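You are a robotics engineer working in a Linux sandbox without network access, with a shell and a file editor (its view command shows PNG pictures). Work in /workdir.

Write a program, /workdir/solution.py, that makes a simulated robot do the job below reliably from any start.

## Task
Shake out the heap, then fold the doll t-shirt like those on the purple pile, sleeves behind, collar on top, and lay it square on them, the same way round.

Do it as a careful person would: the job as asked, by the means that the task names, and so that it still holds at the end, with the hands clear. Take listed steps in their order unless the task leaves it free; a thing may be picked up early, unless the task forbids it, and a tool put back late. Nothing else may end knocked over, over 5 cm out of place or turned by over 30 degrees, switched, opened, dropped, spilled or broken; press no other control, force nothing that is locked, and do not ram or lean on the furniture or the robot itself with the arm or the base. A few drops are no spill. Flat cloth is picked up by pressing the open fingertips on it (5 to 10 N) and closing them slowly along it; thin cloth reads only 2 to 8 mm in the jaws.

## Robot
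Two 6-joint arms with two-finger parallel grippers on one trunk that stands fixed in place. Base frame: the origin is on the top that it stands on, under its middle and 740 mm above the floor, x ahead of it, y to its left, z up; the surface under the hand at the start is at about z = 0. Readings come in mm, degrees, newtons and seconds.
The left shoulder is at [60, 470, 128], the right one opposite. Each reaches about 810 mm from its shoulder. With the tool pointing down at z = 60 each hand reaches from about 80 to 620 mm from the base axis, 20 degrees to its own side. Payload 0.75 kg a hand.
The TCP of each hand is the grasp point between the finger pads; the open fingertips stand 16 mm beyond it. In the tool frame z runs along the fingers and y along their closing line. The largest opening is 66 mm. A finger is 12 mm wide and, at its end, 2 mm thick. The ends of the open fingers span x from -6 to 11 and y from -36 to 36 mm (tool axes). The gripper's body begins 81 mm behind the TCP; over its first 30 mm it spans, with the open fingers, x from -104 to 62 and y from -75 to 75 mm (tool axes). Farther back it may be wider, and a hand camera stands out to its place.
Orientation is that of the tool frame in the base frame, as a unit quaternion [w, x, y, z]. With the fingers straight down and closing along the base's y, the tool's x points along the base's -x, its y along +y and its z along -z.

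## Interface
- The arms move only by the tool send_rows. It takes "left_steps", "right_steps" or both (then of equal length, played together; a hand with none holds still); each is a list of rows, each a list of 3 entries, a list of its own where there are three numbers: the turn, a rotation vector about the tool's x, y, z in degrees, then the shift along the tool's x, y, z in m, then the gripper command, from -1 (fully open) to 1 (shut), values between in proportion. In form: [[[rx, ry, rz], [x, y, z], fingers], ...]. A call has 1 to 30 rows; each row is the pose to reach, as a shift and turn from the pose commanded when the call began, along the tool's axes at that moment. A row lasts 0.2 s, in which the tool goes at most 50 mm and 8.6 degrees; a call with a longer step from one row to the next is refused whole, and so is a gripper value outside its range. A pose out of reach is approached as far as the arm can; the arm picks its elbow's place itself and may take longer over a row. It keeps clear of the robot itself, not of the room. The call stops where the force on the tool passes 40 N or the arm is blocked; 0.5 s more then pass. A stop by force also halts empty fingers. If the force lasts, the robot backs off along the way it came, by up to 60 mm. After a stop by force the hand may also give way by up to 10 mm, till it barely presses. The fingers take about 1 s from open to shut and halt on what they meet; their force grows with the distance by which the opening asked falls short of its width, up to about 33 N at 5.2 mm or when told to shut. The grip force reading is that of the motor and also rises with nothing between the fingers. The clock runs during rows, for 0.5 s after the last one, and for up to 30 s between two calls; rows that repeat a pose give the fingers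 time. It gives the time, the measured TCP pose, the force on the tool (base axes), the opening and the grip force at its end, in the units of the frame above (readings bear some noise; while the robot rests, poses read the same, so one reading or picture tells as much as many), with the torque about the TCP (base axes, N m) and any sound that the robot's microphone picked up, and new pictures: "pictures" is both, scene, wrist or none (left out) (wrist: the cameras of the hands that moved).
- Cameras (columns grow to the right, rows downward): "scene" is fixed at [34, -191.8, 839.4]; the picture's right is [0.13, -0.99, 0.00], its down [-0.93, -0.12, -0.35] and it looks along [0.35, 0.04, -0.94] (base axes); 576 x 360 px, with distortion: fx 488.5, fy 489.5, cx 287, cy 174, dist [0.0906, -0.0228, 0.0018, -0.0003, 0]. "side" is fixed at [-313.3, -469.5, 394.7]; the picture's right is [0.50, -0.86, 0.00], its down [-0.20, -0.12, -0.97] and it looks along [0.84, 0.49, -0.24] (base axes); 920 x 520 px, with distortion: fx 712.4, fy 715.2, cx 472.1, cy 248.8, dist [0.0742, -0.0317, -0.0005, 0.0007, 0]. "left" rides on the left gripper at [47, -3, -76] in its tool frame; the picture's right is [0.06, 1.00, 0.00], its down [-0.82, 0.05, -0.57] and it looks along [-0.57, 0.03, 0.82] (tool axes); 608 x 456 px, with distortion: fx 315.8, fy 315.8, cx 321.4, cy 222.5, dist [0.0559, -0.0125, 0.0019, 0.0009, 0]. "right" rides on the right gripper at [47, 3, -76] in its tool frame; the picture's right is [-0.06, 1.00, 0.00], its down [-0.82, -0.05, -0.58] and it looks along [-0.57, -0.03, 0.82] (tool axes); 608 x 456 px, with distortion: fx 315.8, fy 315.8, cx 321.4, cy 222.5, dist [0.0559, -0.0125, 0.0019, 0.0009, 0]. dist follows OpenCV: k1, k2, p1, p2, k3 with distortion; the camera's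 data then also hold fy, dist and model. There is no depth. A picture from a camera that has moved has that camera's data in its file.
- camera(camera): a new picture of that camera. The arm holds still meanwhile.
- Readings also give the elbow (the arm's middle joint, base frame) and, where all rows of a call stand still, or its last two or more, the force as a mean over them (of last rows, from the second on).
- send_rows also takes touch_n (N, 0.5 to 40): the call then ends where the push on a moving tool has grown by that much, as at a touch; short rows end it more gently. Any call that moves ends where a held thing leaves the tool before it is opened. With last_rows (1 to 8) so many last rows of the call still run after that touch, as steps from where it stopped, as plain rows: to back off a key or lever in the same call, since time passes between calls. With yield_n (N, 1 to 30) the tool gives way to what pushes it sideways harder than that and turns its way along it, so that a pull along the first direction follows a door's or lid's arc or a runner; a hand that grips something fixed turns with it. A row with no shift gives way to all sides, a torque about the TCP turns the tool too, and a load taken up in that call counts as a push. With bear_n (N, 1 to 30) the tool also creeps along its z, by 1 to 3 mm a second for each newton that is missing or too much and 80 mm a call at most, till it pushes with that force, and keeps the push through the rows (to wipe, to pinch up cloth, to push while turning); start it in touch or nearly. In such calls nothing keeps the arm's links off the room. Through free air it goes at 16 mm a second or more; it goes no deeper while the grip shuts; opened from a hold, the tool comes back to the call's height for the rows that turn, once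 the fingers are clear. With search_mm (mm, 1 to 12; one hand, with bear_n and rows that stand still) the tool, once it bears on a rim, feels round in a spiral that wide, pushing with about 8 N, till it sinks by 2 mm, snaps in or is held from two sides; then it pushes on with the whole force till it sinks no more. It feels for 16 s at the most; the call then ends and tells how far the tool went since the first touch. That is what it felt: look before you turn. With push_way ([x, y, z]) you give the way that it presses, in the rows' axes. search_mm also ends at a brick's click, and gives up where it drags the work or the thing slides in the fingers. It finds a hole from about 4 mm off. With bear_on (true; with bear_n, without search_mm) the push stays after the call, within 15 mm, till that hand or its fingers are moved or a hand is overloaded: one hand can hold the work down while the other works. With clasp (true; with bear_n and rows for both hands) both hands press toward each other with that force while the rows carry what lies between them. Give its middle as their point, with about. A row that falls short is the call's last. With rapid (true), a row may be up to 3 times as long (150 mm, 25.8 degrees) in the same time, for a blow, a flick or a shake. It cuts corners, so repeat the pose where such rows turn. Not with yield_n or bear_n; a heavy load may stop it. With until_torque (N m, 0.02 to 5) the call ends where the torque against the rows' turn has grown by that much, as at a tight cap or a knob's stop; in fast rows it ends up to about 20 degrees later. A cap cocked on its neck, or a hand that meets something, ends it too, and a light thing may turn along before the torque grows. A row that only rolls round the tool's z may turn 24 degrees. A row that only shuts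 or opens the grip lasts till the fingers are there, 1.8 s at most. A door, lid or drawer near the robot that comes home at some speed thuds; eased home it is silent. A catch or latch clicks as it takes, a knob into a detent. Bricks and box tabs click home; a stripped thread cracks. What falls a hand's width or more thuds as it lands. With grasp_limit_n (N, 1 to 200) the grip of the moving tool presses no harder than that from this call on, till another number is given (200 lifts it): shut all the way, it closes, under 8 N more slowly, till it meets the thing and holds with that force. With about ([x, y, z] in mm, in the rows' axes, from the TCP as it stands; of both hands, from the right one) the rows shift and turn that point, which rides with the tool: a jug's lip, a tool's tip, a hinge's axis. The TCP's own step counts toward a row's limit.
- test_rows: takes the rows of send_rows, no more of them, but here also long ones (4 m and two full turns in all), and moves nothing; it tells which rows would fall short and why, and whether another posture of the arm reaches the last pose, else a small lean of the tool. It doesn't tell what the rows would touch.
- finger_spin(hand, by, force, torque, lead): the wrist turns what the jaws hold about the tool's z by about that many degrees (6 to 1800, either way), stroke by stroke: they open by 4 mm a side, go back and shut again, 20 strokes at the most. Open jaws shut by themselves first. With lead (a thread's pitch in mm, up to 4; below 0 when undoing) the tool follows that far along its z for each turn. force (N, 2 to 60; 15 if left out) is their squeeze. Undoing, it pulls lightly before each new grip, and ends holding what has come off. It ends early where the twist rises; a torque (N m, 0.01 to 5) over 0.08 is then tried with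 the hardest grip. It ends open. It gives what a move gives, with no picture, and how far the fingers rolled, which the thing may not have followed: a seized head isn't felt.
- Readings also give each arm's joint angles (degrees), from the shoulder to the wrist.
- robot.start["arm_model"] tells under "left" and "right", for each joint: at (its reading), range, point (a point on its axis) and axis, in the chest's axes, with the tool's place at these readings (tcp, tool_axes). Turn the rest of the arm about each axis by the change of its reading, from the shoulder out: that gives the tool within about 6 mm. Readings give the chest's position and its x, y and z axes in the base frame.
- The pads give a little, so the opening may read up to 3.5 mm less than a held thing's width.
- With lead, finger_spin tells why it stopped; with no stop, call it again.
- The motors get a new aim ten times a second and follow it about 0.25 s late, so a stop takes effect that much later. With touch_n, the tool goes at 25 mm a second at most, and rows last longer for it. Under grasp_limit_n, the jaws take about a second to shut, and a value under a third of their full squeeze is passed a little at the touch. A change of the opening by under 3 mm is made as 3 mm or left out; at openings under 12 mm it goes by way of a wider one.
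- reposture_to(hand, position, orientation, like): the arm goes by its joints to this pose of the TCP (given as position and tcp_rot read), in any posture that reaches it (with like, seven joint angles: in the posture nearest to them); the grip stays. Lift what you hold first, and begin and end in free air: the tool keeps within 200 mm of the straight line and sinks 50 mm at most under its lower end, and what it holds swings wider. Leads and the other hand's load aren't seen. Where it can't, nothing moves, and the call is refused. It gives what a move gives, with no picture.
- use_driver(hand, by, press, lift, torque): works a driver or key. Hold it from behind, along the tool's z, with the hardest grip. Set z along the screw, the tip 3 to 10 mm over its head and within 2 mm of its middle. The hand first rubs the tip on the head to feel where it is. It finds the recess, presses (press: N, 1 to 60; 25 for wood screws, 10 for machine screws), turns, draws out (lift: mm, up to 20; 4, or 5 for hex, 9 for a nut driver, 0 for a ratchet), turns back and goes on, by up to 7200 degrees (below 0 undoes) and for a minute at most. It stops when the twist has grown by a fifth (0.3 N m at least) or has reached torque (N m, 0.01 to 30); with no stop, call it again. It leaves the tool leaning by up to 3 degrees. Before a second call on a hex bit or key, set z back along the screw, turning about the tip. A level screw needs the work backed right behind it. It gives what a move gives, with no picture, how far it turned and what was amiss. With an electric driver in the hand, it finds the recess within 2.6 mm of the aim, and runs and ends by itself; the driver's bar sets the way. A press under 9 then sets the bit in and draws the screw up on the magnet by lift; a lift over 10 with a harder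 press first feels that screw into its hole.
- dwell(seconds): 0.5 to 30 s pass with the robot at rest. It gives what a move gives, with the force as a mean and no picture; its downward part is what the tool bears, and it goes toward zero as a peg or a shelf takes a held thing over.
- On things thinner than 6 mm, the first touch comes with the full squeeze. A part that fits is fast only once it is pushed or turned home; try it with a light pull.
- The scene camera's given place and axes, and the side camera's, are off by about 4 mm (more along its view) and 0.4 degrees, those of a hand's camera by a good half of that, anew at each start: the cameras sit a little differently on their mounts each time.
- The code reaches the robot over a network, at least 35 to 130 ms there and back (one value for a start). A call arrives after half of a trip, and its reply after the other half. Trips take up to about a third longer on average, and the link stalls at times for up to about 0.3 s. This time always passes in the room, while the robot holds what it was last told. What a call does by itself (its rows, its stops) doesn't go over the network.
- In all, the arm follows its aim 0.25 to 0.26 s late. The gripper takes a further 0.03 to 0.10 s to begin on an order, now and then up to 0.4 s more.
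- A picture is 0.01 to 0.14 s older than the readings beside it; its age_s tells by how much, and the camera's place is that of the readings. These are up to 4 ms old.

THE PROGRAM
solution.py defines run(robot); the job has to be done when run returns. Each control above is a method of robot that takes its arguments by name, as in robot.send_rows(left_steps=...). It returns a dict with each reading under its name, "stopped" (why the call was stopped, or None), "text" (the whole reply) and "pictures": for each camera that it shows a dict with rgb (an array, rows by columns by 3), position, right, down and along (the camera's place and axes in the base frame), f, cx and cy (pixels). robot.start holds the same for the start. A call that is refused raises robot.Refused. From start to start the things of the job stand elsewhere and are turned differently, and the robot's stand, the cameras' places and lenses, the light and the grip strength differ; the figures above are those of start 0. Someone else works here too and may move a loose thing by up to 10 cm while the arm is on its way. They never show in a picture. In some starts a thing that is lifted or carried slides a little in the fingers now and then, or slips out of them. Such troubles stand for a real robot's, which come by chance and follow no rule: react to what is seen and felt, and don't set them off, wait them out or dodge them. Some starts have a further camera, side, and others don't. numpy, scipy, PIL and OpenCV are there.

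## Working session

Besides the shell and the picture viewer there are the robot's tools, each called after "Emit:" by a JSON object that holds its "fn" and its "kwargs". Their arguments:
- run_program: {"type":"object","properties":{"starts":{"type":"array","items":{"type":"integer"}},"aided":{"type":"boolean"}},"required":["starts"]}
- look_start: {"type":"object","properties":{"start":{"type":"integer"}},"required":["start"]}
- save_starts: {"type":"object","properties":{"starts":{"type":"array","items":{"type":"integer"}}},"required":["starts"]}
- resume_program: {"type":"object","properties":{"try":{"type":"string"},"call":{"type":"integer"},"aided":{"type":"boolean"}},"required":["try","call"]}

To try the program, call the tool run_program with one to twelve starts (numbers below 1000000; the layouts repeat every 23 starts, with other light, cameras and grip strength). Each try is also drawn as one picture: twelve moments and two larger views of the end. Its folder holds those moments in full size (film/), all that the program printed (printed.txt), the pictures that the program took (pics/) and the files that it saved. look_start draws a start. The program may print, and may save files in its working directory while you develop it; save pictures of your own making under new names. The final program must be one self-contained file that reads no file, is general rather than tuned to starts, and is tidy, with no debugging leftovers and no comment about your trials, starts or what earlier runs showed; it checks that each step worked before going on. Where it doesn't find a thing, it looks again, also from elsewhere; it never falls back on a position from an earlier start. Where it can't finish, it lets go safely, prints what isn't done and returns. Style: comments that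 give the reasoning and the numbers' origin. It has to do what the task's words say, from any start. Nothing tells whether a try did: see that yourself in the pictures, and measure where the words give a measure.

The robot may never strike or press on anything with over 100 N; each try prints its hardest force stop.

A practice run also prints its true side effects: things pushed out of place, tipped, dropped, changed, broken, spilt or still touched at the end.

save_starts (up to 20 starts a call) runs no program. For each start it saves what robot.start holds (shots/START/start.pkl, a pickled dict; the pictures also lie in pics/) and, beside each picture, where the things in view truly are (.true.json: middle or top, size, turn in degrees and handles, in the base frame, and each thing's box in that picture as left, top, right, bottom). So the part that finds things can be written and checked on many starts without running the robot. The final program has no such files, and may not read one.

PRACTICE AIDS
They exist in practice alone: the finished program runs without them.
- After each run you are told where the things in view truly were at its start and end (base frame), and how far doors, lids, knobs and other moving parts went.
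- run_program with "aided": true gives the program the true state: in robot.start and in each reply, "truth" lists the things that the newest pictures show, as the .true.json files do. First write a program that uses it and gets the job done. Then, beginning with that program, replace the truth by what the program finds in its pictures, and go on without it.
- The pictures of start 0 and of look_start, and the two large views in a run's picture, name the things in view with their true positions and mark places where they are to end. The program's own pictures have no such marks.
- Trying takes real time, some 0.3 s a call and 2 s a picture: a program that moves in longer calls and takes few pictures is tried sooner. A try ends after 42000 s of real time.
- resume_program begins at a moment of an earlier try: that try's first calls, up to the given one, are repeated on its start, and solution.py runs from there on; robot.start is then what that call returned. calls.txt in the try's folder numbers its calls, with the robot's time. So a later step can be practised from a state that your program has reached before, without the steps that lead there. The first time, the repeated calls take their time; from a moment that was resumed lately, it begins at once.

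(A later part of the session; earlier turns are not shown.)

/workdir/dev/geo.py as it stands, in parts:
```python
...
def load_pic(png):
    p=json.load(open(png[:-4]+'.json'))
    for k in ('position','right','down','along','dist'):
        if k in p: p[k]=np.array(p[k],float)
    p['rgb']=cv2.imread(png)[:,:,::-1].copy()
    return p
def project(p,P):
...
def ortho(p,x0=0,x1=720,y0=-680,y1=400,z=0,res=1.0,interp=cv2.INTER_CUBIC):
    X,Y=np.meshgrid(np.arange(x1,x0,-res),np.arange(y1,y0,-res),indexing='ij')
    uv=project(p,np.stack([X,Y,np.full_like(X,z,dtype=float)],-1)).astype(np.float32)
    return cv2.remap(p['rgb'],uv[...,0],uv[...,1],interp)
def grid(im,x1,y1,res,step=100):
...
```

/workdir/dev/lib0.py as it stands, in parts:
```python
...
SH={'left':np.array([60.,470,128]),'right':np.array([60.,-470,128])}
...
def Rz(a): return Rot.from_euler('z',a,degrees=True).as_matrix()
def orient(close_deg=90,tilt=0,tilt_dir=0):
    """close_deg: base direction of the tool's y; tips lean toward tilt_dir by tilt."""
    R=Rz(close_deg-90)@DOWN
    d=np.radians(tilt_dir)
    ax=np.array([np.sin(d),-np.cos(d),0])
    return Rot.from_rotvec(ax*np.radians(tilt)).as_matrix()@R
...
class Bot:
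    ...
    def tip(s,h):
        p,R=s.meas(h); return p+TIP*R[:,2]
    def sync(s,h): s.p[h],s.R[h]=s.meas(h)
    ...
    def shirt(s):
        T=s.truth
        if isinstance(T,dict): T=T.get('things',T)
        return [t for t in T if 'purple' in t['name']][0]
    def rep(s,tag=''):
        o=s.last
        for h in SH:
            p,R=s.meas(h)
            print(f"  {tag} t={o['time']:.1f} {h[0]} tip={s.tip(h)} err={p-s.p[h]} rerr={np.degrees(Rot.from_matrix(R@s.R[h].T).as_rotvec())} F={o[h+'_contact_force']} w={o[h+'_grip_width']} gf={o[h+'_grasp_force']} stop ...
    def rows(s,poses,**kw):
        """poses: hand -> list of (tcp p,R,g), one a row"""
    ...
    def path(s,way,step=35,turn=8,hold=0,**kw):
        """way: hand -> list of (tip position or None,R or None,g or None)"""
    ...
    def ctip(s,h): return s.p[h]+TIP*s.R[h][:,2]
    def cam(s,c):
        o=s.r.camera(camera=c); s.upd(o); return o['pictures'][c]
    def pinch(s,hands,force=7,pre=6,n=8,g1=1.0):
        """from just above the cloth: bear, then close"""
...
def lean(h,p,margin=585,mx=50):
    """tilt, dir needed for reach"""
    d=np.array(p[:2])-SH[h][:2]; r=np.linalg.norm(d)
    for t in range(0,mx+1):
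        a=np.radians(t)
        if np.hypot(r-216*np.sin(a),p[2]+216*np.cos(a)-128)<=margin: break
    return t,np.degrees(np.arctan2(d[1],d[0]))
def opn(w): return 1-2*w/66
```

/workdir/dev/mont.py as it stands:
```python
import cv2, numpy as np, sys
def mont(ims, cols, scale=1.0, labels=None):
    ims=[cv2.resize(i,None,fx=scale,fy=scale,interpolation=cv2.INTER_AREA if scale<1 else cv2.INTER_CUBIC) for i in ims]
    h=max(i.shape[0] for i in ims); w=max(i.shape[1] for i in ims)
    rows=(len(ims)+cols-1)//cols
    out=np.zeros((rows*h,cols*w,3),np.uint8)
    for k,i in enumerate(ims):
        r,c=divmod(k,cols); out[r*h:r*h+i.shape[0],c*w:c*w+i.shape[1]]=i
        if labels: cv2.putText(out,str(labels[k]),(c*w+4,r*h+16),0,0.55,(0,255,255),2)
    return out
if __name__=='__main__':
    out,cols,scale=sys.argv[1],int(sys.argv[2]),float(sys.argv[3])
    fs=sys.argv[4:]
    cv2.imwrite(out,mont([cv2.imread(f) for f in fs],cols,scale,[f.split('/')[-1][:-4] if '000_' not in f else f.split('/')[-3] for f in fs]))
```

Emit:
{"fn": "run_program", "kwargs": {"starts": [0], "aided": true}}

```text
start 0: the program ran to its end; ended at 15 s after 9 calls; force stops 0; side effects: doll tee is still touched; picture: runs/005_start0/film.png
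truly, at the start (base frame, mm): purple doll t-shirt middle [400.0, -124.0, 21.0], its own corners (two of the hem, then the upper outer ends) [[365.0, -219.0, 2.0], [409.0, -189.0, 21.0], [513.0, -172.0, 3.0], [336.0, -48.0, 1.0]], the middle of its top edge [491.0, -126.0, 8.0], 26% lying open; scrap tray middle [235.0, 200.0, 11.0], turned -86.0 degrees; blue eye middle [314.0, 317.0, 64.0], turned -90.0 degrees; folded doll t-shirt middle [313.0, -485.0, 30.0], turned -68.0 degrees; folded doll t-shirt middle [319.0, -473.0, 10.0], turned -70.0 degrees
truly, at the end (base frame, mm): purple doll t-shirt middle [299.0, -6.0, 172.0], its own corners (two of the hem, then the upper outer ends) [[309.0, 64.0, 146.0], [269.0, -36.0, 6.0], [312.0, -9.0, 1.0], [282.0, 17.0, 358.0]], the middle of its top edge [330.0, 17.0, 159.0], 14% lying open; folded doll t-shirt middle [313.0, -485.0, 30.0], turned -68.0 degrees; folded doll t-shirt middle [319.0, -473.0, 10.0], turned -70.0 degrees; scrap tray middle [235.0, 200.0, 11.0], turned -86.0 degrees; blue eye middle [314.0, 317.0, 64.0], turned -90.0 degrees
(12, np.float64(-64.60922202789641)) (0, np.float64(37.01988625483148))
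  over t=2.7 l tip=[321.6 -41.2 112.7] err=[-0.4  0.6 -7.2] rerr=[1.  0.2 0.2] F=[6.5, -12.9, -0.1] w=40.1 gf=0.0 stop=None
  over t=2.7 r tip=[ 399.8 -329.7  204.1] err=[-0.3  0.3  4. ] rerr=[ 0.1 -0.3 -0.1] F=[1.7, 1.9, 4.9] w=40.1 gf=0.0 stop=None
  near t=3.9 l tip=[317.6 -69.4  28.1] err=[0.1 3.  5.4] rerr=[-0.   0.   0.1] F=[-1.8, 4.9, 2.1] w=40.1 gf=0.0 stop=None
  near t=3.9 r tip=[ 399.8 -329.7  203.6] err=[-0.3  0.3  3.5] rerr=[ 0.1 -0.3 -0.1] F=[1.2, 0.7, 4.5] w=40.1 gf=0.1 stop=None
  pinch t=9.6 l tip=[330.4 -91.6   1.2] err=[ 6.5 -5.7  9.2] rerr=[-1.6 -1.   0.1] F=[-5.8, 12.0, 9.5] w=1.7 gf=33.4 stop=None
  pinch t=9.6 r tip=[ 399.5 -329.7  202.4] err=[-0.6  0.3  2.3] rerr=[ 0.1 -0.1 -0.1] F=[0.6, 0.3, 3.8] w=40.1 gf=0.0 stop=None
  lift t=11.6 l tip=[300.8  46.   86.4] err=[  0.9  -4.1 -13.6] rerr=[ 0.3  0.2 -0. ] F=[6.1, -9.6, -2.9] w=1.7 gf=33.1 stop=None
  lift t=11.6 r tip=[ 399.4 -329.7  202. ] err=[-0.7  0.3  1.9] rerr=[ 0.1 -0.1 -0.1] F=[-0.4, -0.4, 3.2] w=40.1 gf=0.1 stop=None
{'name': 'purple doll t-shirt', 'centre': [335.0, -18.0, 33.0], 'corners': [[234.0, -93.0, 2.0], [431.0, -101.0, 3.0], [375.0, 48.0, 57.0], [270.0, 67.0, 41.0]], 'top_z': 99.0, 'own_corners': [[245.0, -92.0, 2.0], [315.0, -77.0, 8.0], [420.0, -104.0, 3.0], [294.0, 63.0, 61.0]], 'lies_open': 0.25, 'neck': [414.0, -49.0, 2.0]}
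  lift t=14.2 l tip=[301.4   2.4 371.5] err=[ 1.4  2.4 -8.5] rerr=[ 0.1 -0.1  0. ] F=[-3.9, 11.3, -7.9] w=1.7 gf=33.0 stop=None
  lift t=14.2 r tip=[ 399.4 -330.   201.4] err=[-0.6 -0.   1.4] rerr=[ 0.1 -0.  -0.1] F=[-0.9, -0.3, 2.2] w=40.1 gf=0.1 stop=None
{'name': 'purple doll t-shirt', 'centre': [298.0, -1.0, 172.0], 'corners': [[220.0, -31.0, 102.0], [360.0, -36.0, 60.0], [355.0, 55.0, 39.0], [254.0, 66.0, 150.0]], 'top_z': 387.0, 'own_corners': [[263.0, 68.0, 150.0], [283.0, -46.0, 5.0], [319.0, 2.0, 1.0], [278.0, 10.0, 360.0]], 'lies_open': 0.15, 'neck': [312.0, 35.0, 159.0]}
```

```bash
cd /workdir; d=$(ls -d runs/* | tail -1); cat $d/printed.txt; python3 dev/mont.py view/a.png 3 1 $(ls $d/pics/*.png | grep -v 000_)
```

```text
(12, np.float64(-64.60922202789641)) (0, np.float64(37.01988625483148))
  over t=2.7 l tip=[321.6 -41.2 112.7] err=[-0.4  0.6 -7.2] rerr=[1.  0.2 0.2] F=[6.5, -12.9, -0.1] w=40.1 gf=0.0 stop=None
  over t=2.7 r tip=[ 399.8 -329.7  204.1] err=[-0.3  0.3  4. ] rerr=[ 0.1 -0.3 -0.1] F=[1.7, 1.9, 4.9] w=40.1 gf=0.0 stop=None
  near t=3.9 l tip=[317.6 -69.4  28.1] err=[0.1 3.  5.4] rerr=[-0.   0.   0.1] F=[-1.8, 4.9, 2.1] w=40.1 gf=0.0 stop=None
  near t=3.9 r tip=[ 399.8 -329.7  203.6] err=[-0.3  0.3  3.5] rerr=[ 0.1 -0.3 -0.1] F=[1.2, 0.7, 4.5] w=40.1 gf=0.1 stop=None
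  pinch t=9.6 l tip=[330.4 -91.6   1.2] err=[ 6.5 -5.7  9.2] rerr=[-1.6 -1.   0.1] F=[-5.8, 12.0, 9.5] w=1.7 gf=33.4 stop=None
  pinch t=9.6 r tip=[ 399.5 -329.7  202.4] err=[-0.6  0.3  2.3] rerr=[ 0.1 -0.1 -0.1] F=[0.6, 0.3, 3.8] w=40.1 gf=0.0 stop=None
  lift t=11.6 l tip=[300.8  46.   86.4] err=[  0.9  -4.1 -13.6] rerr=[ 0.3  0.2 -0. ] F=[6.1, -9.6, -2.9] w=1.7 gf=33.1 stop=None
  lift t=11.6 r tip=[ 399.4 -329.7  202. ] err=[-0.7  0.3  1.9] rerr=[ 0.1 -0.1 -0.1] F=[-0.4, -0.4, 3.2] w=40.1 gf=0.1 stop=None
{'name': 'purple doll t-shirt', 'centre': [335.0, -18.0, 33.0], 'corners': [[234.0, -93.0, 2.0], [431.0, -101.0, 3.0], [375.0, 48.0, 57.0], [270.0, 67.0, 41.0]], 'top_z': 99.0, 'own_corners': [[245.0, -92.0, 2.0], [315.0, -77.0, 8.0], [420.0, -104.0, 3.0], [294.0, 63.0, 61.0]], 'lies_open': 0.25, 'neck': [414.0, -49.0, 2.0]}
  lift t=14.2 l tip=[301.4   2.4 371.5] err=[ 1.4  2.4 -8.5] rerr=[ 0.1 -0.1  0. ] F=[-3.9, 11.3, -7.9] w=1.7 gf=33.0 stop=None
  lift t=14.2 r tip=[ 399.4 -330.   201.4] err=[-0.6 -0.   1.4] rerr=[ 0.1 -0.  -0.1] F=[-0.9, -0.3, 2.2] w=40.1 gf=0.1 stop=None
{'name': 'purple doll t-shirt', 'centre': [298.0, -1.0, 172.0], 'corners': [[220.0, -31.0, 102.0], [360.0, -36.0, 60.0], [355.0, 55.0, 39.0], [254.0, 66.0, 150.0]], 'top_z': 387.0, 'own_corners': [[263.0, 68.0, 150.0], [283.0, -46.0, 5.0], [319.0, 2.0, 1.0], [278.0, 10.0, 360.0]], 'lies_open': 0.15, 'neck': [312.0, 35.0, 159.0]}
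```

View /workdir/view/a.png

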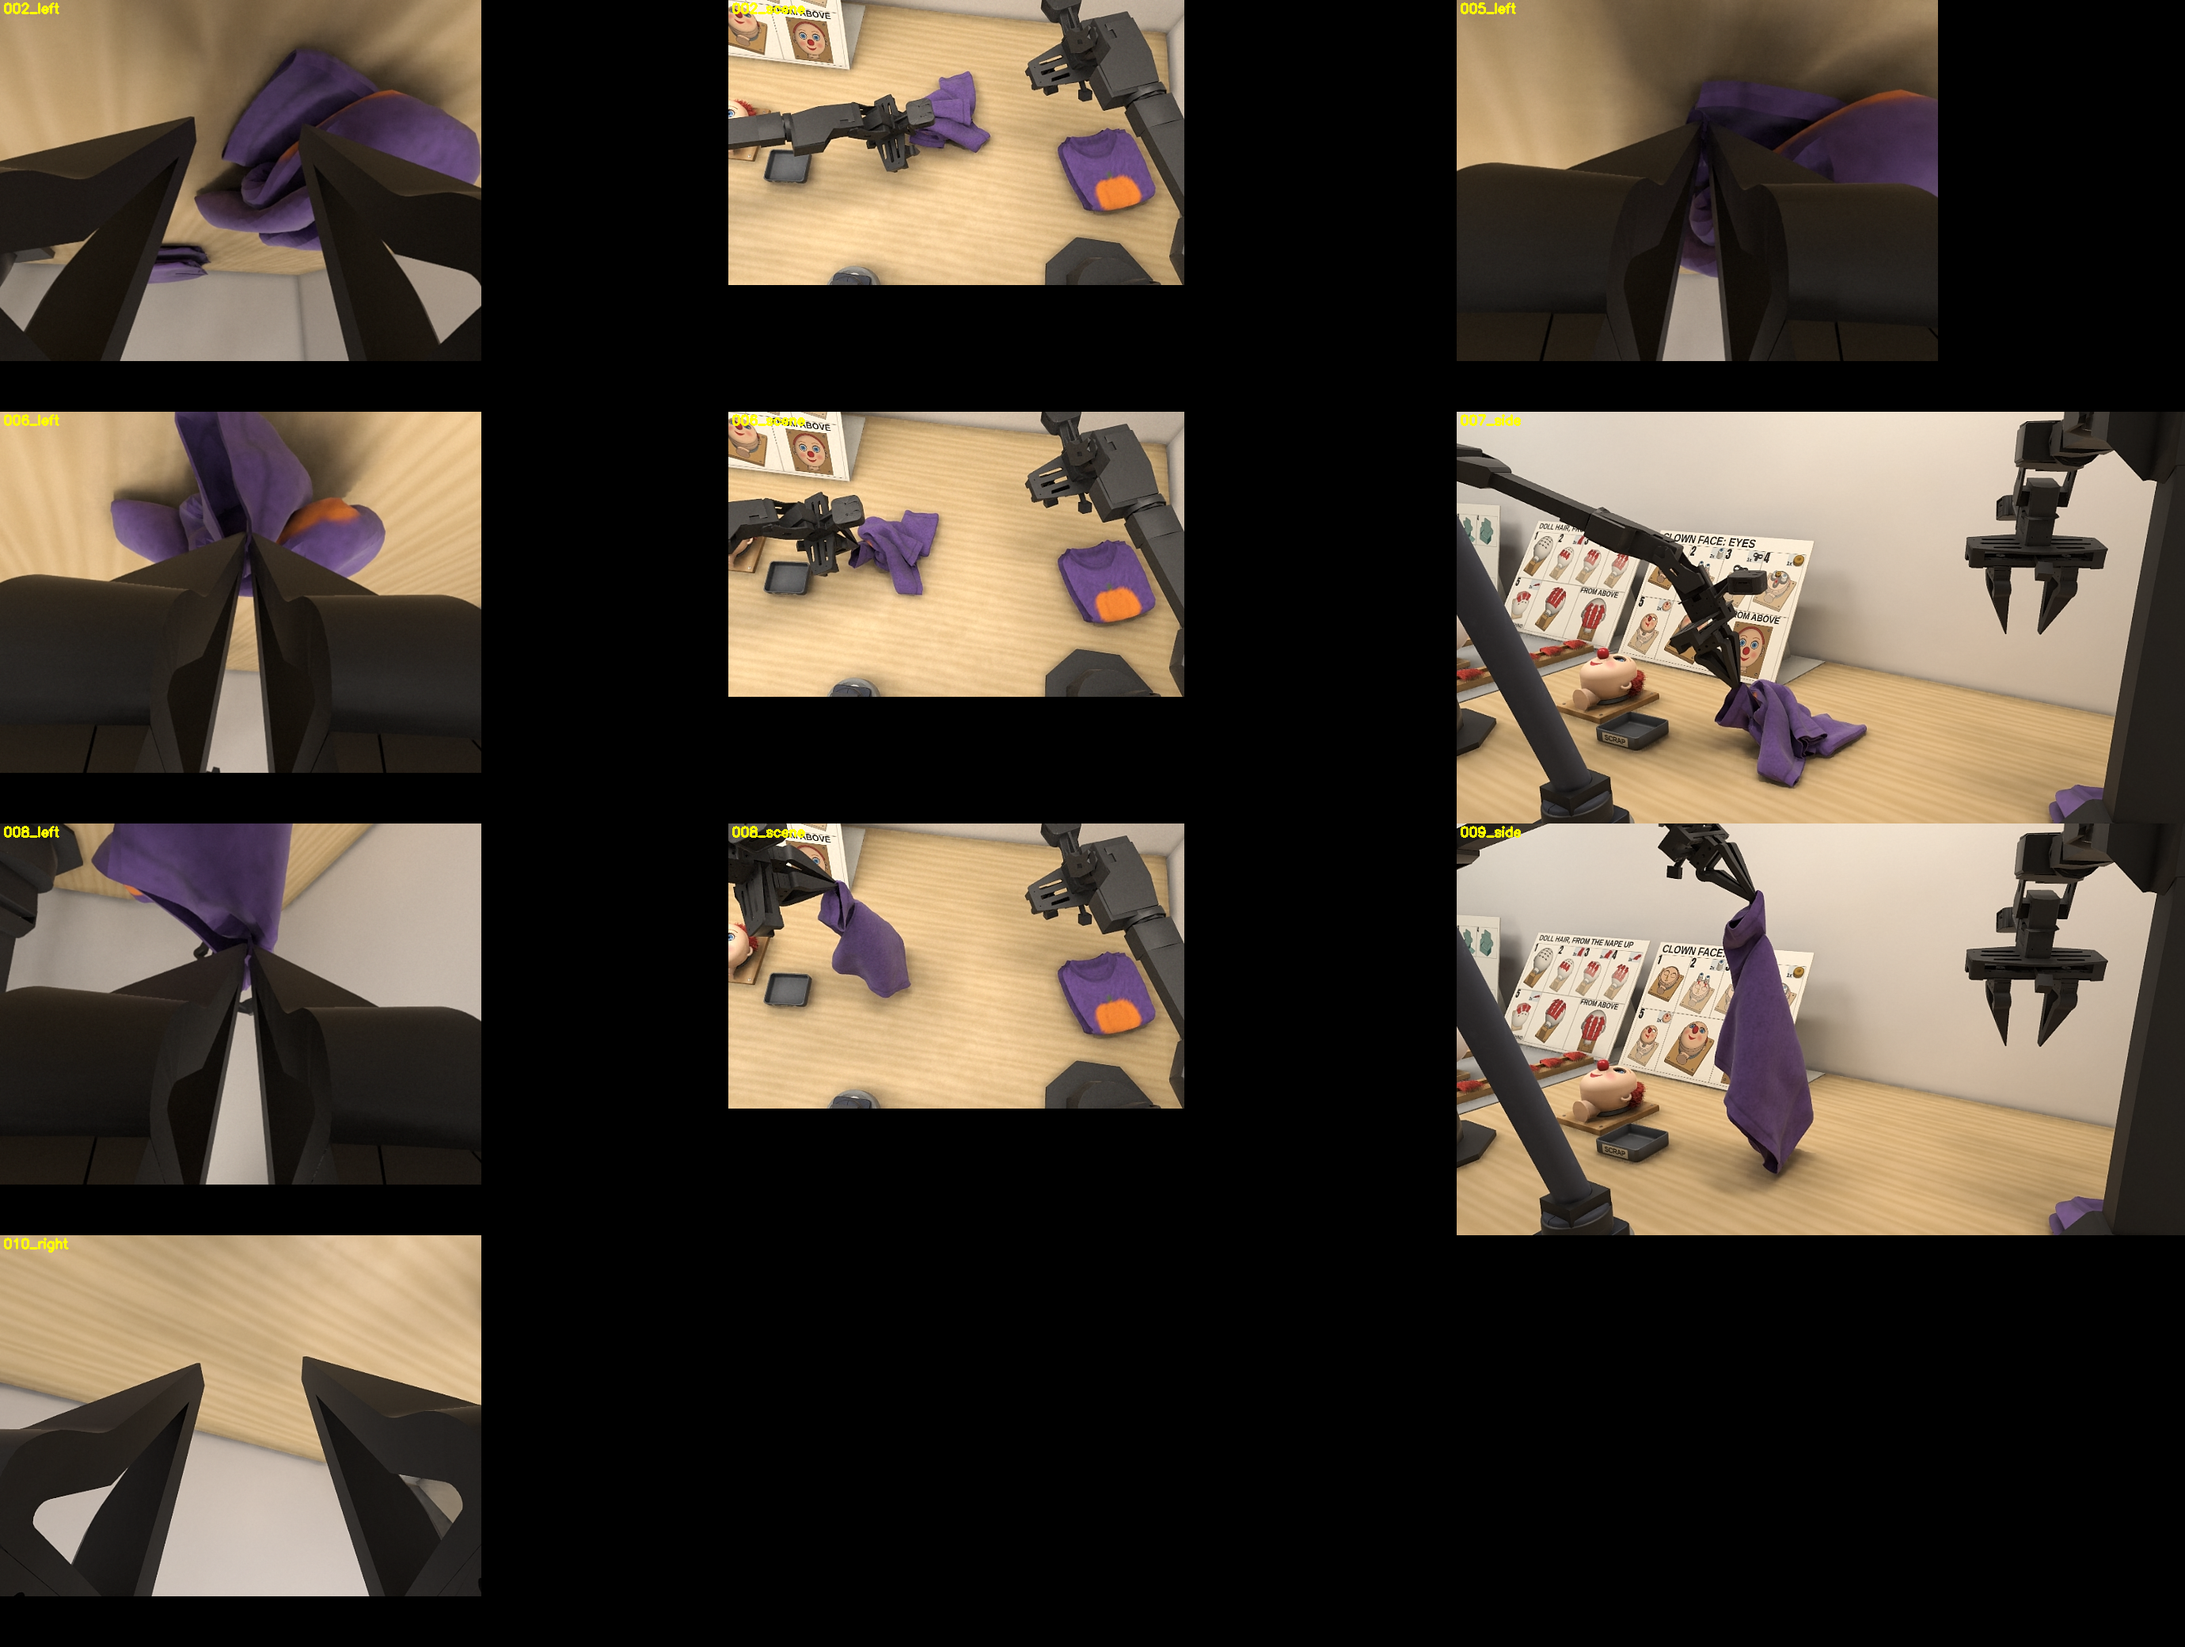

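```bash
cd /workdir; cat >> dev/lib0.py <<'E'
def heapframe(t):
    oc=np.array(t['own_corners']); d=oc[2]-oc[3]
    a=np.degrees(np.arctan2(d[1],d[0]))-np.degrees(np.arctan2(-124,177))
    return a,(lambda p: np.r_[oc[3][:2],0]+Rz(a)@(np.array([p[0]-336,p[1]+48,0.])))
def side_tilt(close,tilt):
    """tips lean by tilt about the closing line, toward the tool's -x"""
    return orient(close,tilt,close-90)
def brief(t): return f"oc={np.array(t['own_corners']).astype(int).tolist()} neck={t['neck']} open={t['lies_open']} top={t['top_z']} corners={np.array(t['corners']).astype(int).tolist()}"
E
cat > dev/e3.py <<'E'
def run(robot):
    b=Bot(robot)
    a,f=heapframe(b.shirt())
    L=f([322,-65]); R=f([505,-158])
    tl=lean('left',L+[0,0,60]); tr=lean('right',R+[0,0,60]); print(a,tl,tr)
    RL=side_tilt(20,max(tl[0]+8,25)); RR=side_tilt(150+a,max(tr[0]+8,20))
    b.path({'left':[([300,100,220],RL,opn(40)),(L-90*RL[:,2],)],'right':[([400,-330,220],RR,opn(40)),(R-90*RR[:,2],)]},step=45)
    b.path({'left':[(L-22*RL[:,2],)],'right':[(R-22*RR[:,2],)]}); b.rep('near')
    b.pinch(['left','right'],pre=4,n=6); b.rep('pinch')
    b.path({'left':[(L+[0,20,60],),([330,100,250],side_tilt(10,35)),([330,140,400],side_tilt(0,50))],
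            'right':[(R+[0,0,60],),([400,-180,250],side_tilt(160,35)),([330,-200,400],side_tilt(180,50))]},step=45); b.rep('lift')
    b.cam('side'); print(brief(b.shirt()))
    b.path({h:[(b.ctip(h)+d,) for d in ([0,0,60],[0,0,-20],[0,0,60],[0,0,-20],[0,0,0])] for h in SH},step=100,rapid=True,hold=3); b.rep('shake')
    b.cam('side'); print(brief(b.shirt()))
    b.path({'left':[([150,120,370],),([190,120,280],),([450,120,15],side_tilt(0,25))],'right':[([150,-220,370],),([190,-220,280],),([450,-220,15],side_tilt(180,25))]},step=45); b.rep('lay')
    b.path({h:[(None,None,opn(30))] for h in SH},hold=2)
    b.path({'left':[([450,120,90],),([300,330,250],orient(70))],'right':[([450,-220,90],),([330,-480,300],orient(110))]},step=45)
    b.cam('scene');b.cam('side'); print(brief(b.shirt()))
E
cat dev/lib0.py dev/e3.py > solution.py
```

```text
(no output)
```

Emit:
{"fn": "run_program", "kwargs": {"starts": [0,2,10], "aided": true}}

```text
start 0: the program ran to its end; ended at 24 s after 12 calls; force stops 0; side effects: none; picture: runs/006_start0/film.png
truly, at the start (base frame, mm): purple doll t-shirt middle [400.0, -124.0, 21.0], its own corners (two of the hem, then the upper outer ends) [[365.0, -219.0, 2.0], [409.0, -189.0, 21.0], [513.0, -172.0, 3.0], [336.0, -48.0, 1.0]], the middle of its top edge [491.0, -126.0, 8.0], 26% lying open; scrap tray middle [235.0, 200.0, 11.0], turned -86.0 degrees; blue eye middle [314.0, 317.0, 64.0], turned -90.0 degrees; folded doll t-shirt middle [313.0, -485.0, 30.0], turned -68.0 degrees; folded doll t-shirt middle [319.0, -473.0, 10.0], turned -70.0 degrees
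truly, at the end (base frame, mm): purple doll t-shirt middle [185.0, -229.0, 26.0], its own corners (two of the hem, then the upper outer ends) [[207.0, -193.0, 1.0], [126.0, -231.0, 1.0], [185.0, -284.0, 53.0], [227.0, -241.0, 1.0]], the middle of its top edge [113.0, -276.0, 12.0], 21% lying open; blue eye middle [314.0, 317.0, 64.0], turned -90.0 degrees; folded doll t-shirt middle [313.0, -485.0, 30.0], turned -68.0 degrees; scrap tray middle [235.0, 200.0, 11.0], turned -86.0 degrees; folded doll t-shirt middle [319.0, -473.0, 10.0], turned -70.0 degrees; leaflet middle [589.0, 335.0, 133.0], turned -90.0 degrees
0.0 (8, np.float64(-63.90810141129398)) (0, np.float64(35.035203623840594))
  near t=4.7 l tip=[319.3 -51.   22.4] err=[0.5 5.1 2.6] rerr=[0.4 0.2 0. ] F=[-5.4, 10.9, 0.8] w=40.1 gf=0.0 stop=None
  near t=4.7 r tip=[ 499.  -167.    19.2] err=[-2.1 -2.4 -1.4] rerr=[-0.3  0.6 -0.2] F=[-10.8, -7.4, 0.7] w=40.1 gf=0.1 stop=None
  pinch t=9.6 l tip=[327.4 -72.2   0.9] err=[ 4.1 -3.9  7.9] rerr=[-0.9 -0.6  0.1] F=[-5.0, 10.3, 10.5] w=0.0 gf=25.5 stop=None
  pinch t=9.6 r tip=[ 508.8 -153.2    4.3] err=[3.  3.9 7.1] rerr=[ 0.4 -0.9 -0.3] F=[-6.8, -4.9, 9.4] w=2.0 gf=33.0 stop=None
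  lift t=12.6 l tip=[334.3 141.  386.3] err=[  4.4   0.9 -13.6] rerr=[0.3 0.9 0.4] F=[-0.5, 0.2, -5.4] w=0.0 gf=25.3 stop=None
  lift t=12.6 r tip=[ 333.2 -198.5  386.8] err=[  3.3   1.7 -13.1] rerr=[-0.8  1.4 -0.6] F=[-0.6, 1.3, -5.9] w=2.0 gf=33.0 stop=None
oc=[[305, -212, 2], [301, -249, 122], [333, -195, 381], [372, -215, 2]] neck=[298.0, -267.0, 197.0] open=0.11 top=400.0 corners=[[271, -178, 19], [304, -278, 153], [385, -208, 3], [346, -125, 62]]
  shake t=15.0 l tip=[333.7 141.  387.9] err=[  3.8   0.9 -12.1] rerr=[0.1 0.9 0.3] F=[-0.4, -0.7, -5.2] w=0.0 gf=24.8 stop=None
  shake t=15.0 r tip=[ 332.4 -199.3  389.7] err=[  2.6   0.9 -10.2] rerr=[-0.6  1.   0. ] F=[-1.2, 1.1, -6.6] w=2.0 gf=32.9 stop=None
oc=[[279, -183, 2], [283, -229, 122], [333, -196, 384], [344, -213, 1]] neck=[317.0, -276.0, 202.0] open=0.12 top=403.0 corners=[[261, -178, 7], [323, -286, 157], [377, -149, 71], [289, -137, 21]]
STOP stopped in row 7 (right hand): the arm was blocked (upper arm on something outside); the commanded pose is now the measured one
  lay t=17.0 l tip=[167.  121.7 363.9] err=[0. 0. 0.] rerr=[0. 0. 0.] F=[-4.6, 3.2, -6.4] w=0.0 gf=25.2 stop=stopped in row 7 (right hand): the arm was blocked (upper arm on something outside); the commanded pose is now the measured one
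  lay t=17.0 r tip=[ 173.7 -217.4  365.5] err=[0. 0. 0.] rerr=[0. 0. 0.] F=[-1.0, 1.3, -7.4] w=2.0 gf=32.8 stop=stopped in row 7 (right hand): the arm was blocked (upper arm on something outside); the commanded pose is now the measured one
oc=[[207, -193, 1], [126, -231, 1], [185, -284, 53], [227, -241, 1]] neck=[113.0, -276.0, 12.0] open=0.21 top=77.0 corners=[[135, -306, 8], [233, -318, 30], [228, -180, 31], [121, -162, 16]]

start 2: the program ran to its end; ended at 24 s after 12 calls; force stops 0; side effects: none; picture: runs/006_start2/film.png
truly, at the start (base frame, mm): purple doll t-shirt middle [373.0, -123.0, 21.0], its own corners (two of the hem, then the upper outer ends) [[324.0, -210.0, 2.0], [371.0, -188.0, 21.0], [477.0, -189.0, 3.0], [323.0, -36.0, 1.0]], the middle of its top edge [463.0, -140.0, 8.0], 27% lying open; blue eye middle [314.0, 353.0, 64.0], turned -90.0 degrees; blue eye middle [314.0, 317.0, 64.0], turned -90.0 degrees; leaflet middle [589.0, 335.0, 133.0], turned -90.0 degrees; folded doll t-shirt middle [263.0, -432.0, 30.0], turned -84.0 degrees; folded doll t-shirt middle [273.0, -425.0, 10.0], turned -86.0 degrees; scrap tray middle [235.0, 200.0, 11.0], turned -86.0 degrees
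truly, at the end (base frame, mm): purple doll t-shirt middle [249.0, -219.0, 15.0], its own corners (two of the hem, then the upper outer ends) [[125.0, -243.0, 2.0], [188.0, -283.0, 30.0], [455.0, -218.0, 9.0], [239.0, -290.0, 1.0]], the middle of its top edge [258.0, -237.0, 26.0], 39% lying open; blue eye middle [314.0, 317.0, 64.0], turned -90.0 degrees; blue eye middle [314.0, 353.0, 64.0], turned -90.0 degrees; scrap tray middle [235.0, 200.0, 11.0], turned -86.0 degrees; folded doll t-shirt middle [263.0, -432.0, 30.0], turned -84.0 degrees; folded doll t-shirt middle [273.0, -425.0, 10.0], turned -86.0 degrees; leaflet middle [589.0, 335.0, 133.0], turned -90.0 degrees
-9.799629858039282 (3, np.float64(-64.66999620288085)) (0, np.float64(35.85078439735416))
  near t=4.7 l tip=[304.1 -34.   15.7] err=[ 0.9  7.3 -4.1] rerr=[ 1.4 -0.3  0.1] F=[-4.7, 8.9, 1.4] w=40.1 gf=0.1 stop=None
  near t=4.7 r tip=[ 463.2 -183.3   19.6] err=[-2.6 -4.2 -1. ] rerr=[-0.7  0.8 -0.2] F=[-8.5, -6.3, 2.0] w=40.1 gf=0.1 stop=None
  pinch t=9.1 l tip=[299.3 -48.2   3.6] err=[-7.1  1.9  3.5] rerr=[ 0.8 -0.5 -0.6] F=[-8.4, 13.4, 9.4] w=0.0 gf=25.7 stop=None
  pinch t=9.1 r tip=[ 473.1 -170.     6.4] err=[2.  2.9 6.6] rerr=[ 0.6 -0.6 -0.1] F=[-3.8, -2.0, 10.5] w=1.7 gf=33.3 stop=None
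STOP stopped in row 4 (left hand): the held thing left the tool; the commanded pose is now the measured one
  lift t=10.8 l tip=[311.8  -0.5  89.3] err=[0. 0. 0.] rerr=[0. 0. 0.] F=[-0.2, -0.2, 0.2] w=0.0 gf=25.7 stop=stopped in row 4 (left hand): the held thing left the tool; the commanded pose is now the measured one
  lift t=10.8 r tip=[ 458.4 -172.2   90.4] err=[0. 0. 0.] rerr=[0. 0. 0.] F=[2.3, 1.7, 0.9] w=1.7 gf=32.8 stop=stopped in row 4 (left hand): the held thing left the tool; the commanded pose is now the measured one
oc=[[323, -210, 2], [390, -191, 21], [461, -172, 88], [306, -48, 2]] neck=[468.0, -138.0, 9.0] open=0.26 top=98.0 corners=[[295, -49, 2], [311, -223, 12], [460, -185, 75], [481, -120, 40]]
  shake t=13.2 l tip=[312.3  -1.   88.3] err=[ 0.5 -0.5 -1. ] rerr=[ 0.  -0.  -0.2] F=[-2.1, 2.7, -1.3] w=0.0 gf=26.3 stop=None
  shake t=13.2 r tip=[ 455.6 -174.    89.4] err=[-2.7 -1.7 -1. ] rerr=[-0.3  0.4 -0.1] F=[-5.7, -4.8, -3.1] w=1.7 gf=32.8 stop=None
oc=[[323, -211, 2], [393, -195, 13], [458, -173, 87], [307, -48, 1]] neck=[468.0, -138.0, 9.0] open=0.26 top=96.0 corners=[[296, -48, 2], [311, -222, 13], [456, -188, 73], [486, -131, 35]]
  lay t=18.3 l tip=[446.  119.5  17.7] err=[-4.  -0.5  2.7] rerr=[-0.1  0.1  0.2] F=[-9.0, 5.1, 0.1] w=0.0 gf=25.4 stop=None
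  lay t=18.3 r tip=[ 447.2 -221.7   16.2] err=[-2.8 -1.7  1.2] rerr=[ 0.   0.  -0.2] F=[-10.3, -4.5, -0.5] w=1.7 gf=32.9 stop=None
oc=[[125, -243, 2], [188, -283, 30], [455, -218, 9], [239, -290, 1]] neck=[258.0, -237.0, 26.0] open=0.39 top=53.0 corners=[[118, -245, 9], [444, -234, 8], [453, -198, 8], [152, -147, 10]]

start 10: the program ran to its end; ended at 23 s after 12 calls; force stops 0; side effects: none; picture: runs/006_start10/film.png
truly, at the start (base frame, mm): purple doll t-shirt middle [326.0, -125.0, 21.0], its own corners (two of the hem, then the upper outer ends) [[254.0, -195.0, 2.0], [306.0, -188.0, 21.0], [407.0, -218.0, 3.0], [302.0, -28.0, 1.0]], the middle of its top edge [407.0, -167.0, 8.0], 27% lying open; scrap tray middle [235.0, 200.0, 11.0], turned -86.0 degrees; folded doll t-shirt middle [377.0, -479.0, 30.0], turned -112.0 degrees; folded doll t-shirt middle [385.0, -483.0, 10.0], turned -115.0 degrees
truly, at the end (base frame, mm): purple doll t-shirt middle [170.0, -243.0, 23.0], its own corners (two of the hem, then the upper outer ends) [[286.0, -176.0, 4.0], [107.0, -252.0, 2.0], [136.0, -306.0, 30.0], [206.0, -226.0, 1.0]], the middle of its top edge [230.0, -273.0, 4.0], 27% lying open; blue eye middle [314.0, 317.0, 64.0], turned -90.0 degrees; scrap tray middle [235.0, 200.0, 11.0], turned -86.0 degrees; folded doll t-shirt middle [377.0, -479.0, 30.0], turned -112.0 degrees; folded doll t-shirt middle [385.0, -483.0, 10.0], turned -115.0 degrees; leaflet middle [589.0, 335.0, 133.0], turned -90.0 degrees
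-26.059834566351242 (0, np.float64(-66.36214150167058)) (0, np.float64(37.89788043533545))
  near t=4.4 l tip=[275.3 -24.4  23.1] err=[-3.5  3.9  3.2] rerr=[ 0.1 -0.1 -0.1] F=[-3.8, 8.8, 1.6] w=40.0 gf=0.0 stop=None
  near t=4.4 r tip=[ 398.7 -206.7   22.6] err=[-0.5 -1.4  1.9] rerr=[ 0.   0.2 -0.3] F=[-3.0, -2.2, 3.2] w=40.0 gf=0.1 stop=None
  pinch t=8.8 l tip=[285.9 -35.6   3.1] err=[3.6 2.4 5. ] rerr=[-0.3 -0.2  0.6] F=[-4.1, 12.5, 8.6] w=0.0 gf=17.3 stop=None
  pinch t=8.8 r tip=[ 407.5 -199.5    5.4] err=[1.6 1.3 6.1] rerr=[ 0.5 -0.7  0.2] F=[-3.6, -2.1, 9.5] w=1.8 gf=22.0 stop=None
  lift t=11.8 l tip=[328.2 141.6 393.6] err=[-1.8  1.6 -6.4] rerr=[-0.   0.7  0.4] F=[-1.8, -0.5, -6.2] w=0.0 gf=17.6 stop=None
  lift t=11.8 r tip=[ 335.7 -200.8  387.5] err=[  5.8  -0.6 -12.4] rerr=[-0.7  1.  -0.3] F=[-0.7, 1.4, -6.0] w=1.6 gf=22.2 stop=None
oc=[[242, -180, 2], [362, -261, 104], [338, -202, 368], [383, -211, 1]] neck=[394.0, -258.0, 187.0] open=0.15 top=373.0 corners=[[234, -174, 2], [380, -270, 223], [423, -253, 151], [270, -137, 1]]
  shake t=14.2 l tip=[327.7 141.5 394.2] err=[-2.2  1.5 -5.8] rerr=[-0.   0.7 -0.1] F=[-1.5, 0.0, -5.6] w=0.0 gf=17.3 stop=None
  shake t=14.2 r tip=[ 336.1 -198.3  390.6] err=[ 6.2  1.8 -9.3] rerr=[-0.5  0.9 -0.1] F=[0.2, 2.6, -6.3] w=1.6 gf=22.3 stop=None
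oc=[[358, -162, 2], [309, -266, 107], [339, -199, 371], [337, -214, 1]] neck=[393.0, -244.0, 188.0] open=0.13 top=376.0 corners=[[276, -208, 82], [309, -266, 107], [411, -240, 145], [366, -133, 2]]
STOP stopped in row 7 (right hand): the arm was blocked (upper arm on something outside); the commanded pose is now the measured one
  lay t=16.2 l tip=[155.5 121.6 365. ] err=[0. 0. 0.] rerr=[0. 0. 0.] F=[-4.0, 3.6, -6.5] w=0.0 gf=17.3 stop=stopped in row 7 (right hand): the arm was blocked (upper arm on something outside); the commanded pose is now the measured one
  lay t=16.2 r tip=[ 167.4 -220.1  363.6] err=[0. 0. 0.] rerr=[0. 0. 0.] F=[-0.2, 0.9, -5.6] w=1.6 gf=21.6 stop=stopped in row 7 (right hand): the arm was blocked (upper arm on something outside); the commanded pose is now the measured one
oc=[[286, -176, 4], [107, -252, 2], [136, -306, 30], [206, -226, 1]] neck=[230.0, -273.0, 4.0] open=0.27 top=70.0 corners=[[108, -326, 6], [214, -314, 13], [287, -177, 14], [122, -185, 10]]
```

```bash
cd /workdir; ls -ld --time-style=full-iso runs/*; python3 dev/mont.py view/a.png 4 0.5 $(for d in $(ls -d runs/* | tail -3); do ls $d/pics/*.png | grep -v 000_; done)
```

```text
drwxr-xr-x 3 agent agent 4096 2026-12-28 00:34:48.478439360 +0000 runs/003_start16
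drwxr-xr-x 4 agent agent 4096 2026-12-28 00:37:12.338432900 +0000 runs/004_start0
drwxr-xr-x 4 agent agent 4096 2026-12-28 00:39:38.098426354 +0000 runs/005_start0
drwxr-xr-x 4 agent agent 4096 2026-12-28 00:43:37.670415595 +0000 runs/006_start0
drwxr-xr-x 4 agent agent 4096 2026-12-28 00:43:33.962415761 +0000 runs/006_start10
drwxr-xr-x 4 agent agent 4096 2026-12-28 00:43:56.830414734 +0000 runs/006_start2
```

View /workdir/view/a.png

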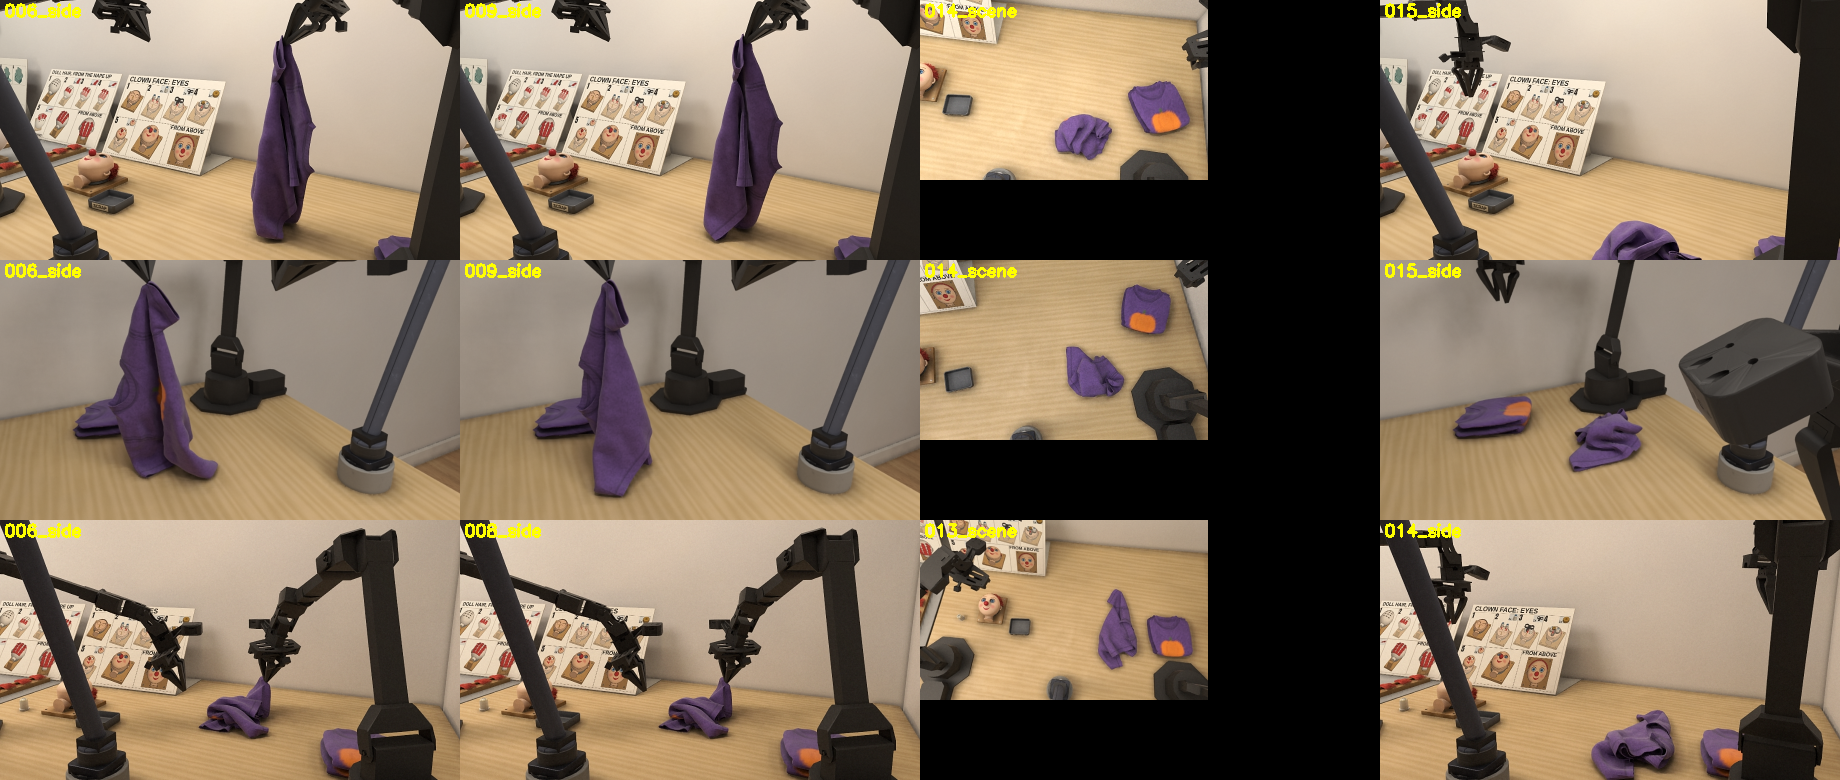

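```bash
cd /workdir/dev; python3 - <<'E'
from geo import *
from mont import mont
ims=[]
for s in [0,1,3,4,7,16,20,21]:
    p=load_pic(f'../shots/{s}/pics/000_scene.png')
    f=cv2.GaussianBlur(p['rgb'].astype(np.float32),(0,0),0.7)+4
    l=np.log(f)
    pu=l[...,2]-l[...,1]; rg=l[...,0]-l[...,1]
    T=json.load(open(f'../shots/{s}/pics/000_scene.true.json'))['things']
    t=[t for t in T if 'purple' in t['name']][0]
    pl=[t for t in T if 'folded' in t['name'] and t['centre'][2]>20][0]
    def at(P):
        u,v=project(p,P).astype(int); return np.round([np.median(pu[v-2:v+3,u-2:u+3]),np.median(rg[v-2:v+3,u-2:u+3])],2).tolist(),f[v,u].astype(int).tolist()
    a=np.radians(pl['yaw']+90)
    print(s,'cloth',at(t['centre']),'table',at([200,-100,0]),'print',at(np.array(pl['centre'])+[-45*np.cos(a),-45*np.sin(a),10]))
for s in [0,1,3,4,7,16,20,21]:
  for c in ['left','right']:
    p=load_pic(f'../shots/{s}/pics/000_{c}.png')
    f=cv2.GaussianBlur(p['rgb'].astype(np.float32),(0,0),1.0)+4
    l=np.log(f); pu=l[...,2]-l[...,1]; rg=l[...,0]-l[...,1]
    print(s,c,'finger',np.round([np.median(pu[330:400,60:100]),np.median(rg[330:400,60:100])],2),f[360,80].astype(int),'hist',np.histogram(pu,np.arange(-.8,.81,.1))[0]//100)
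p=load_pic('../runs/005_start0/pics/002_left.png'); q=load_pic('../runs/005_start0/pics/000_scene.png')
a=ortho(p,250,420,-200,0,2,0.4)[:,:,::-1]; b=ortho(q,250,420,-200,0,2,0.4)[:,:,::-1]
cv2.imwrite('../view/a.png',np.hstack([grid(a,420,0,.4,50),grid(b,420,0,.4,50)]))
E
```

```text
0 cloth ([0.4399999976158142, 0.2800000011920929], [126, 95, 146]) table ([-0.27000001072883606, 0.1599999964237213], [245, 209, 159]) print ([-0.8700000047683716, 0.6000000238418579], [237, 131, 55])
1 cloth ([0.49000000953674316, 0.25], [94, 72, 119]) table ([-0.28999999165534973, 0.11999999731779099], [176, 155, 115]) print ([-0.8600000143051147, 0.5699999928474426], [178, 100, 42])
3 cloth ([0.4300000071525574, 0.3199999928474426], [93, 67, 104]) table ([-0.3400000035762787, 0.1899999976158142], [201, 167, 118]) print ([-0.9399999976158142, 0.6299999952316284], [193, 104, 40])
4 cloth ([0.4699999988079071, 0.3199999928474426], [101, 73, 117]) table ([-0.30000001192092896, 0.20000000298023224], [193, 158, 116]) print ([-0.8799999952316284, 0.6499999761581421], [171, 89, 37])
7 cloth ([0.5099999904632568, 0.25], [101, 79, 133]) table ([-0.25, 0.11999999731779099], [197, 174, 134]) print ([-0.800000011920929, 0.5699999928474426], [178, 100, 44])
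16 cloth ([0.5600000023841858, 0.25], [94, 74, 130]) table ([-0.20999999344348907, 0.11999999731779099], [197, 174, 141]) print ([-0.7599999904632568, 0.5600000023841858], [198, 113, 50])
20 cloth ([0.5, 0.28999999165534973], [82, 62, 102]) table ([-0.28999999165534973, 0.17000000178813934], [176, 148, 111]) print ([-0.8500000238418579, 0.6000000238418579], [190, 104, 44])
21 cloth ([0.5299999713897705, 0.2199999988079071], [103, 83, 140]) table ([-0.23999999463558197, 0.09000000357627869], [197, 179, 142]) print ([-0.8299999833106995, 0.5299999713897705], [204, 120, 53])
0 left finger [-0.13  0.12] [23 21 19] hist [  0   0   0   7 665 814 769 325  39   5  11  34  86  11   0   0]
0 right finger [-0.04  0.06] [38 35 34] hist [  25    2    1    1   39  853  118 1384   11    6    7   14   64  222
    0    0]
1 left finger [-0.06  0.04] [16 15 15] hist [   0    0    1    6   44 1177  409  801   52    3    4   25   94  145
    3    0]
1 right finger [-0.08  0.06] [45 42 38] hist [   3    2    2    2  473  231  605 1076    5    5    6   11   70  215
    0    0]
3 left finger [-0.22  0.13] [25 22 18] hist [   1    1   53   92  943  537 1073   67    0    0    0    0    0    0
    0    0]
3 right finger [-0.14  0.07] [30 27 24] hist [   0    0    0   94  732  210 1360   16    4    5    9   32  269   35
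    0    0]
4 left finger [-0.1   0.09] [23 21 20] hist [   0    1    0   34  180  740  401 1402   10    0    0    0    0    0
    0    0]
4 right finger [-0.06  0.04] [32 30 29] hist [   5    3    2    2  252  613  197 1294   10    6    8   17   55  236
    0    0]
7 left finger [-0.1   0.08] [24 22 20] hist [   0    0    0   39  136  666  434 1489    2    1    0    0    0    0
    0    0]
7 right finger [-0.07  0.06] [30 27 25] hist [   3    2    1    1  379  357  349 1256   10    6    9   15   89  254
    0    0]
16 left finger [0.01 0.06] [24 24 24] hist [   0    0    0    1   53  148  908  430 1220    9    0    0    0    0
    0    0]
16 right finger [0.01 0.02] [35 34 35] hist [  37    3    1    1    1  527  144 1298  523    5    5    6   18   87
  102    0]
20 left finger [-0.14  0.1 ] [31 28 24] hist [   0    0    0   12 1107  330  900  206    7    6    9   46  131   13
    0    0]
20 right finger [-0.04  0.02] [38 38 37] hist [   1    1    0    0   48  738   72 1665    4    4    4    6   19  199
    0    0]
21 left finger [-0.15  0.1 ] [23 21 17] hist [  0   1   6  30 702 793 709 346  51   4   8  31  69  15   0   0]
21 right finger [-0.01 -0.  ] [33 32 32] hist [  20    2    1    1    1  652  126 1442   92    7    7   11   31  306
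   35    0]
```

View /workdir/view/a.png

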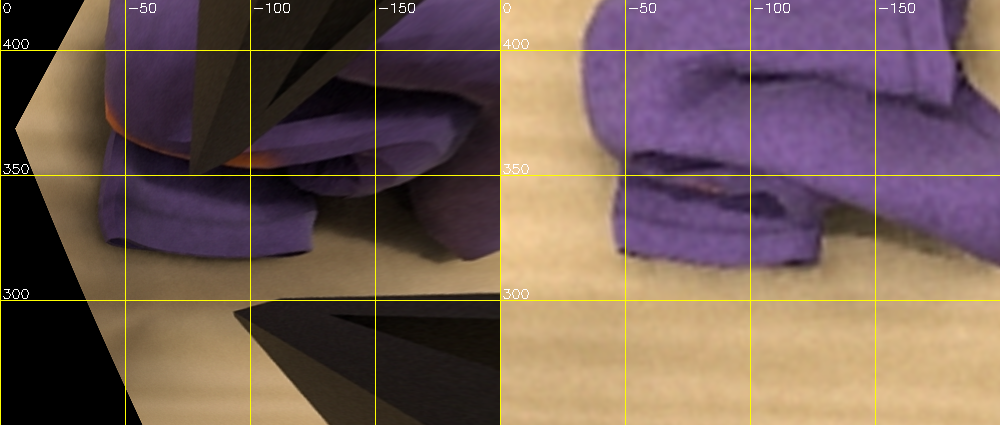

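```bash
cd /workdir; cat > dev/e4.py <<'E'
def run(robot):
    b=Bot(robot)
    for h in SH: b.g[h]=opn(40)
    b.cam('left'); b.cam('right')
    def hold(gs):
        o=b.rows({h:[(b.p[h],b.R[h],g) for g in gs] for h in SH},bear_n=7,pictures='wrist')
        for h in SH: b.sync(h)
        o=b.last; print(b.tip('left'),o['left_grip_width'],o['left_contact_force'],b.tip('right'),o['right_grip_width'],o['right_contact_force'])
    hold([opn(40)]*4)
    hold([opn(33),opn(26)])
    hold([opn(20),opn(14)])
    hold([opn(7),1,1])
E
cat dev/lib0.py dev/e4.py > solution.py
```

```text
(no output)
```

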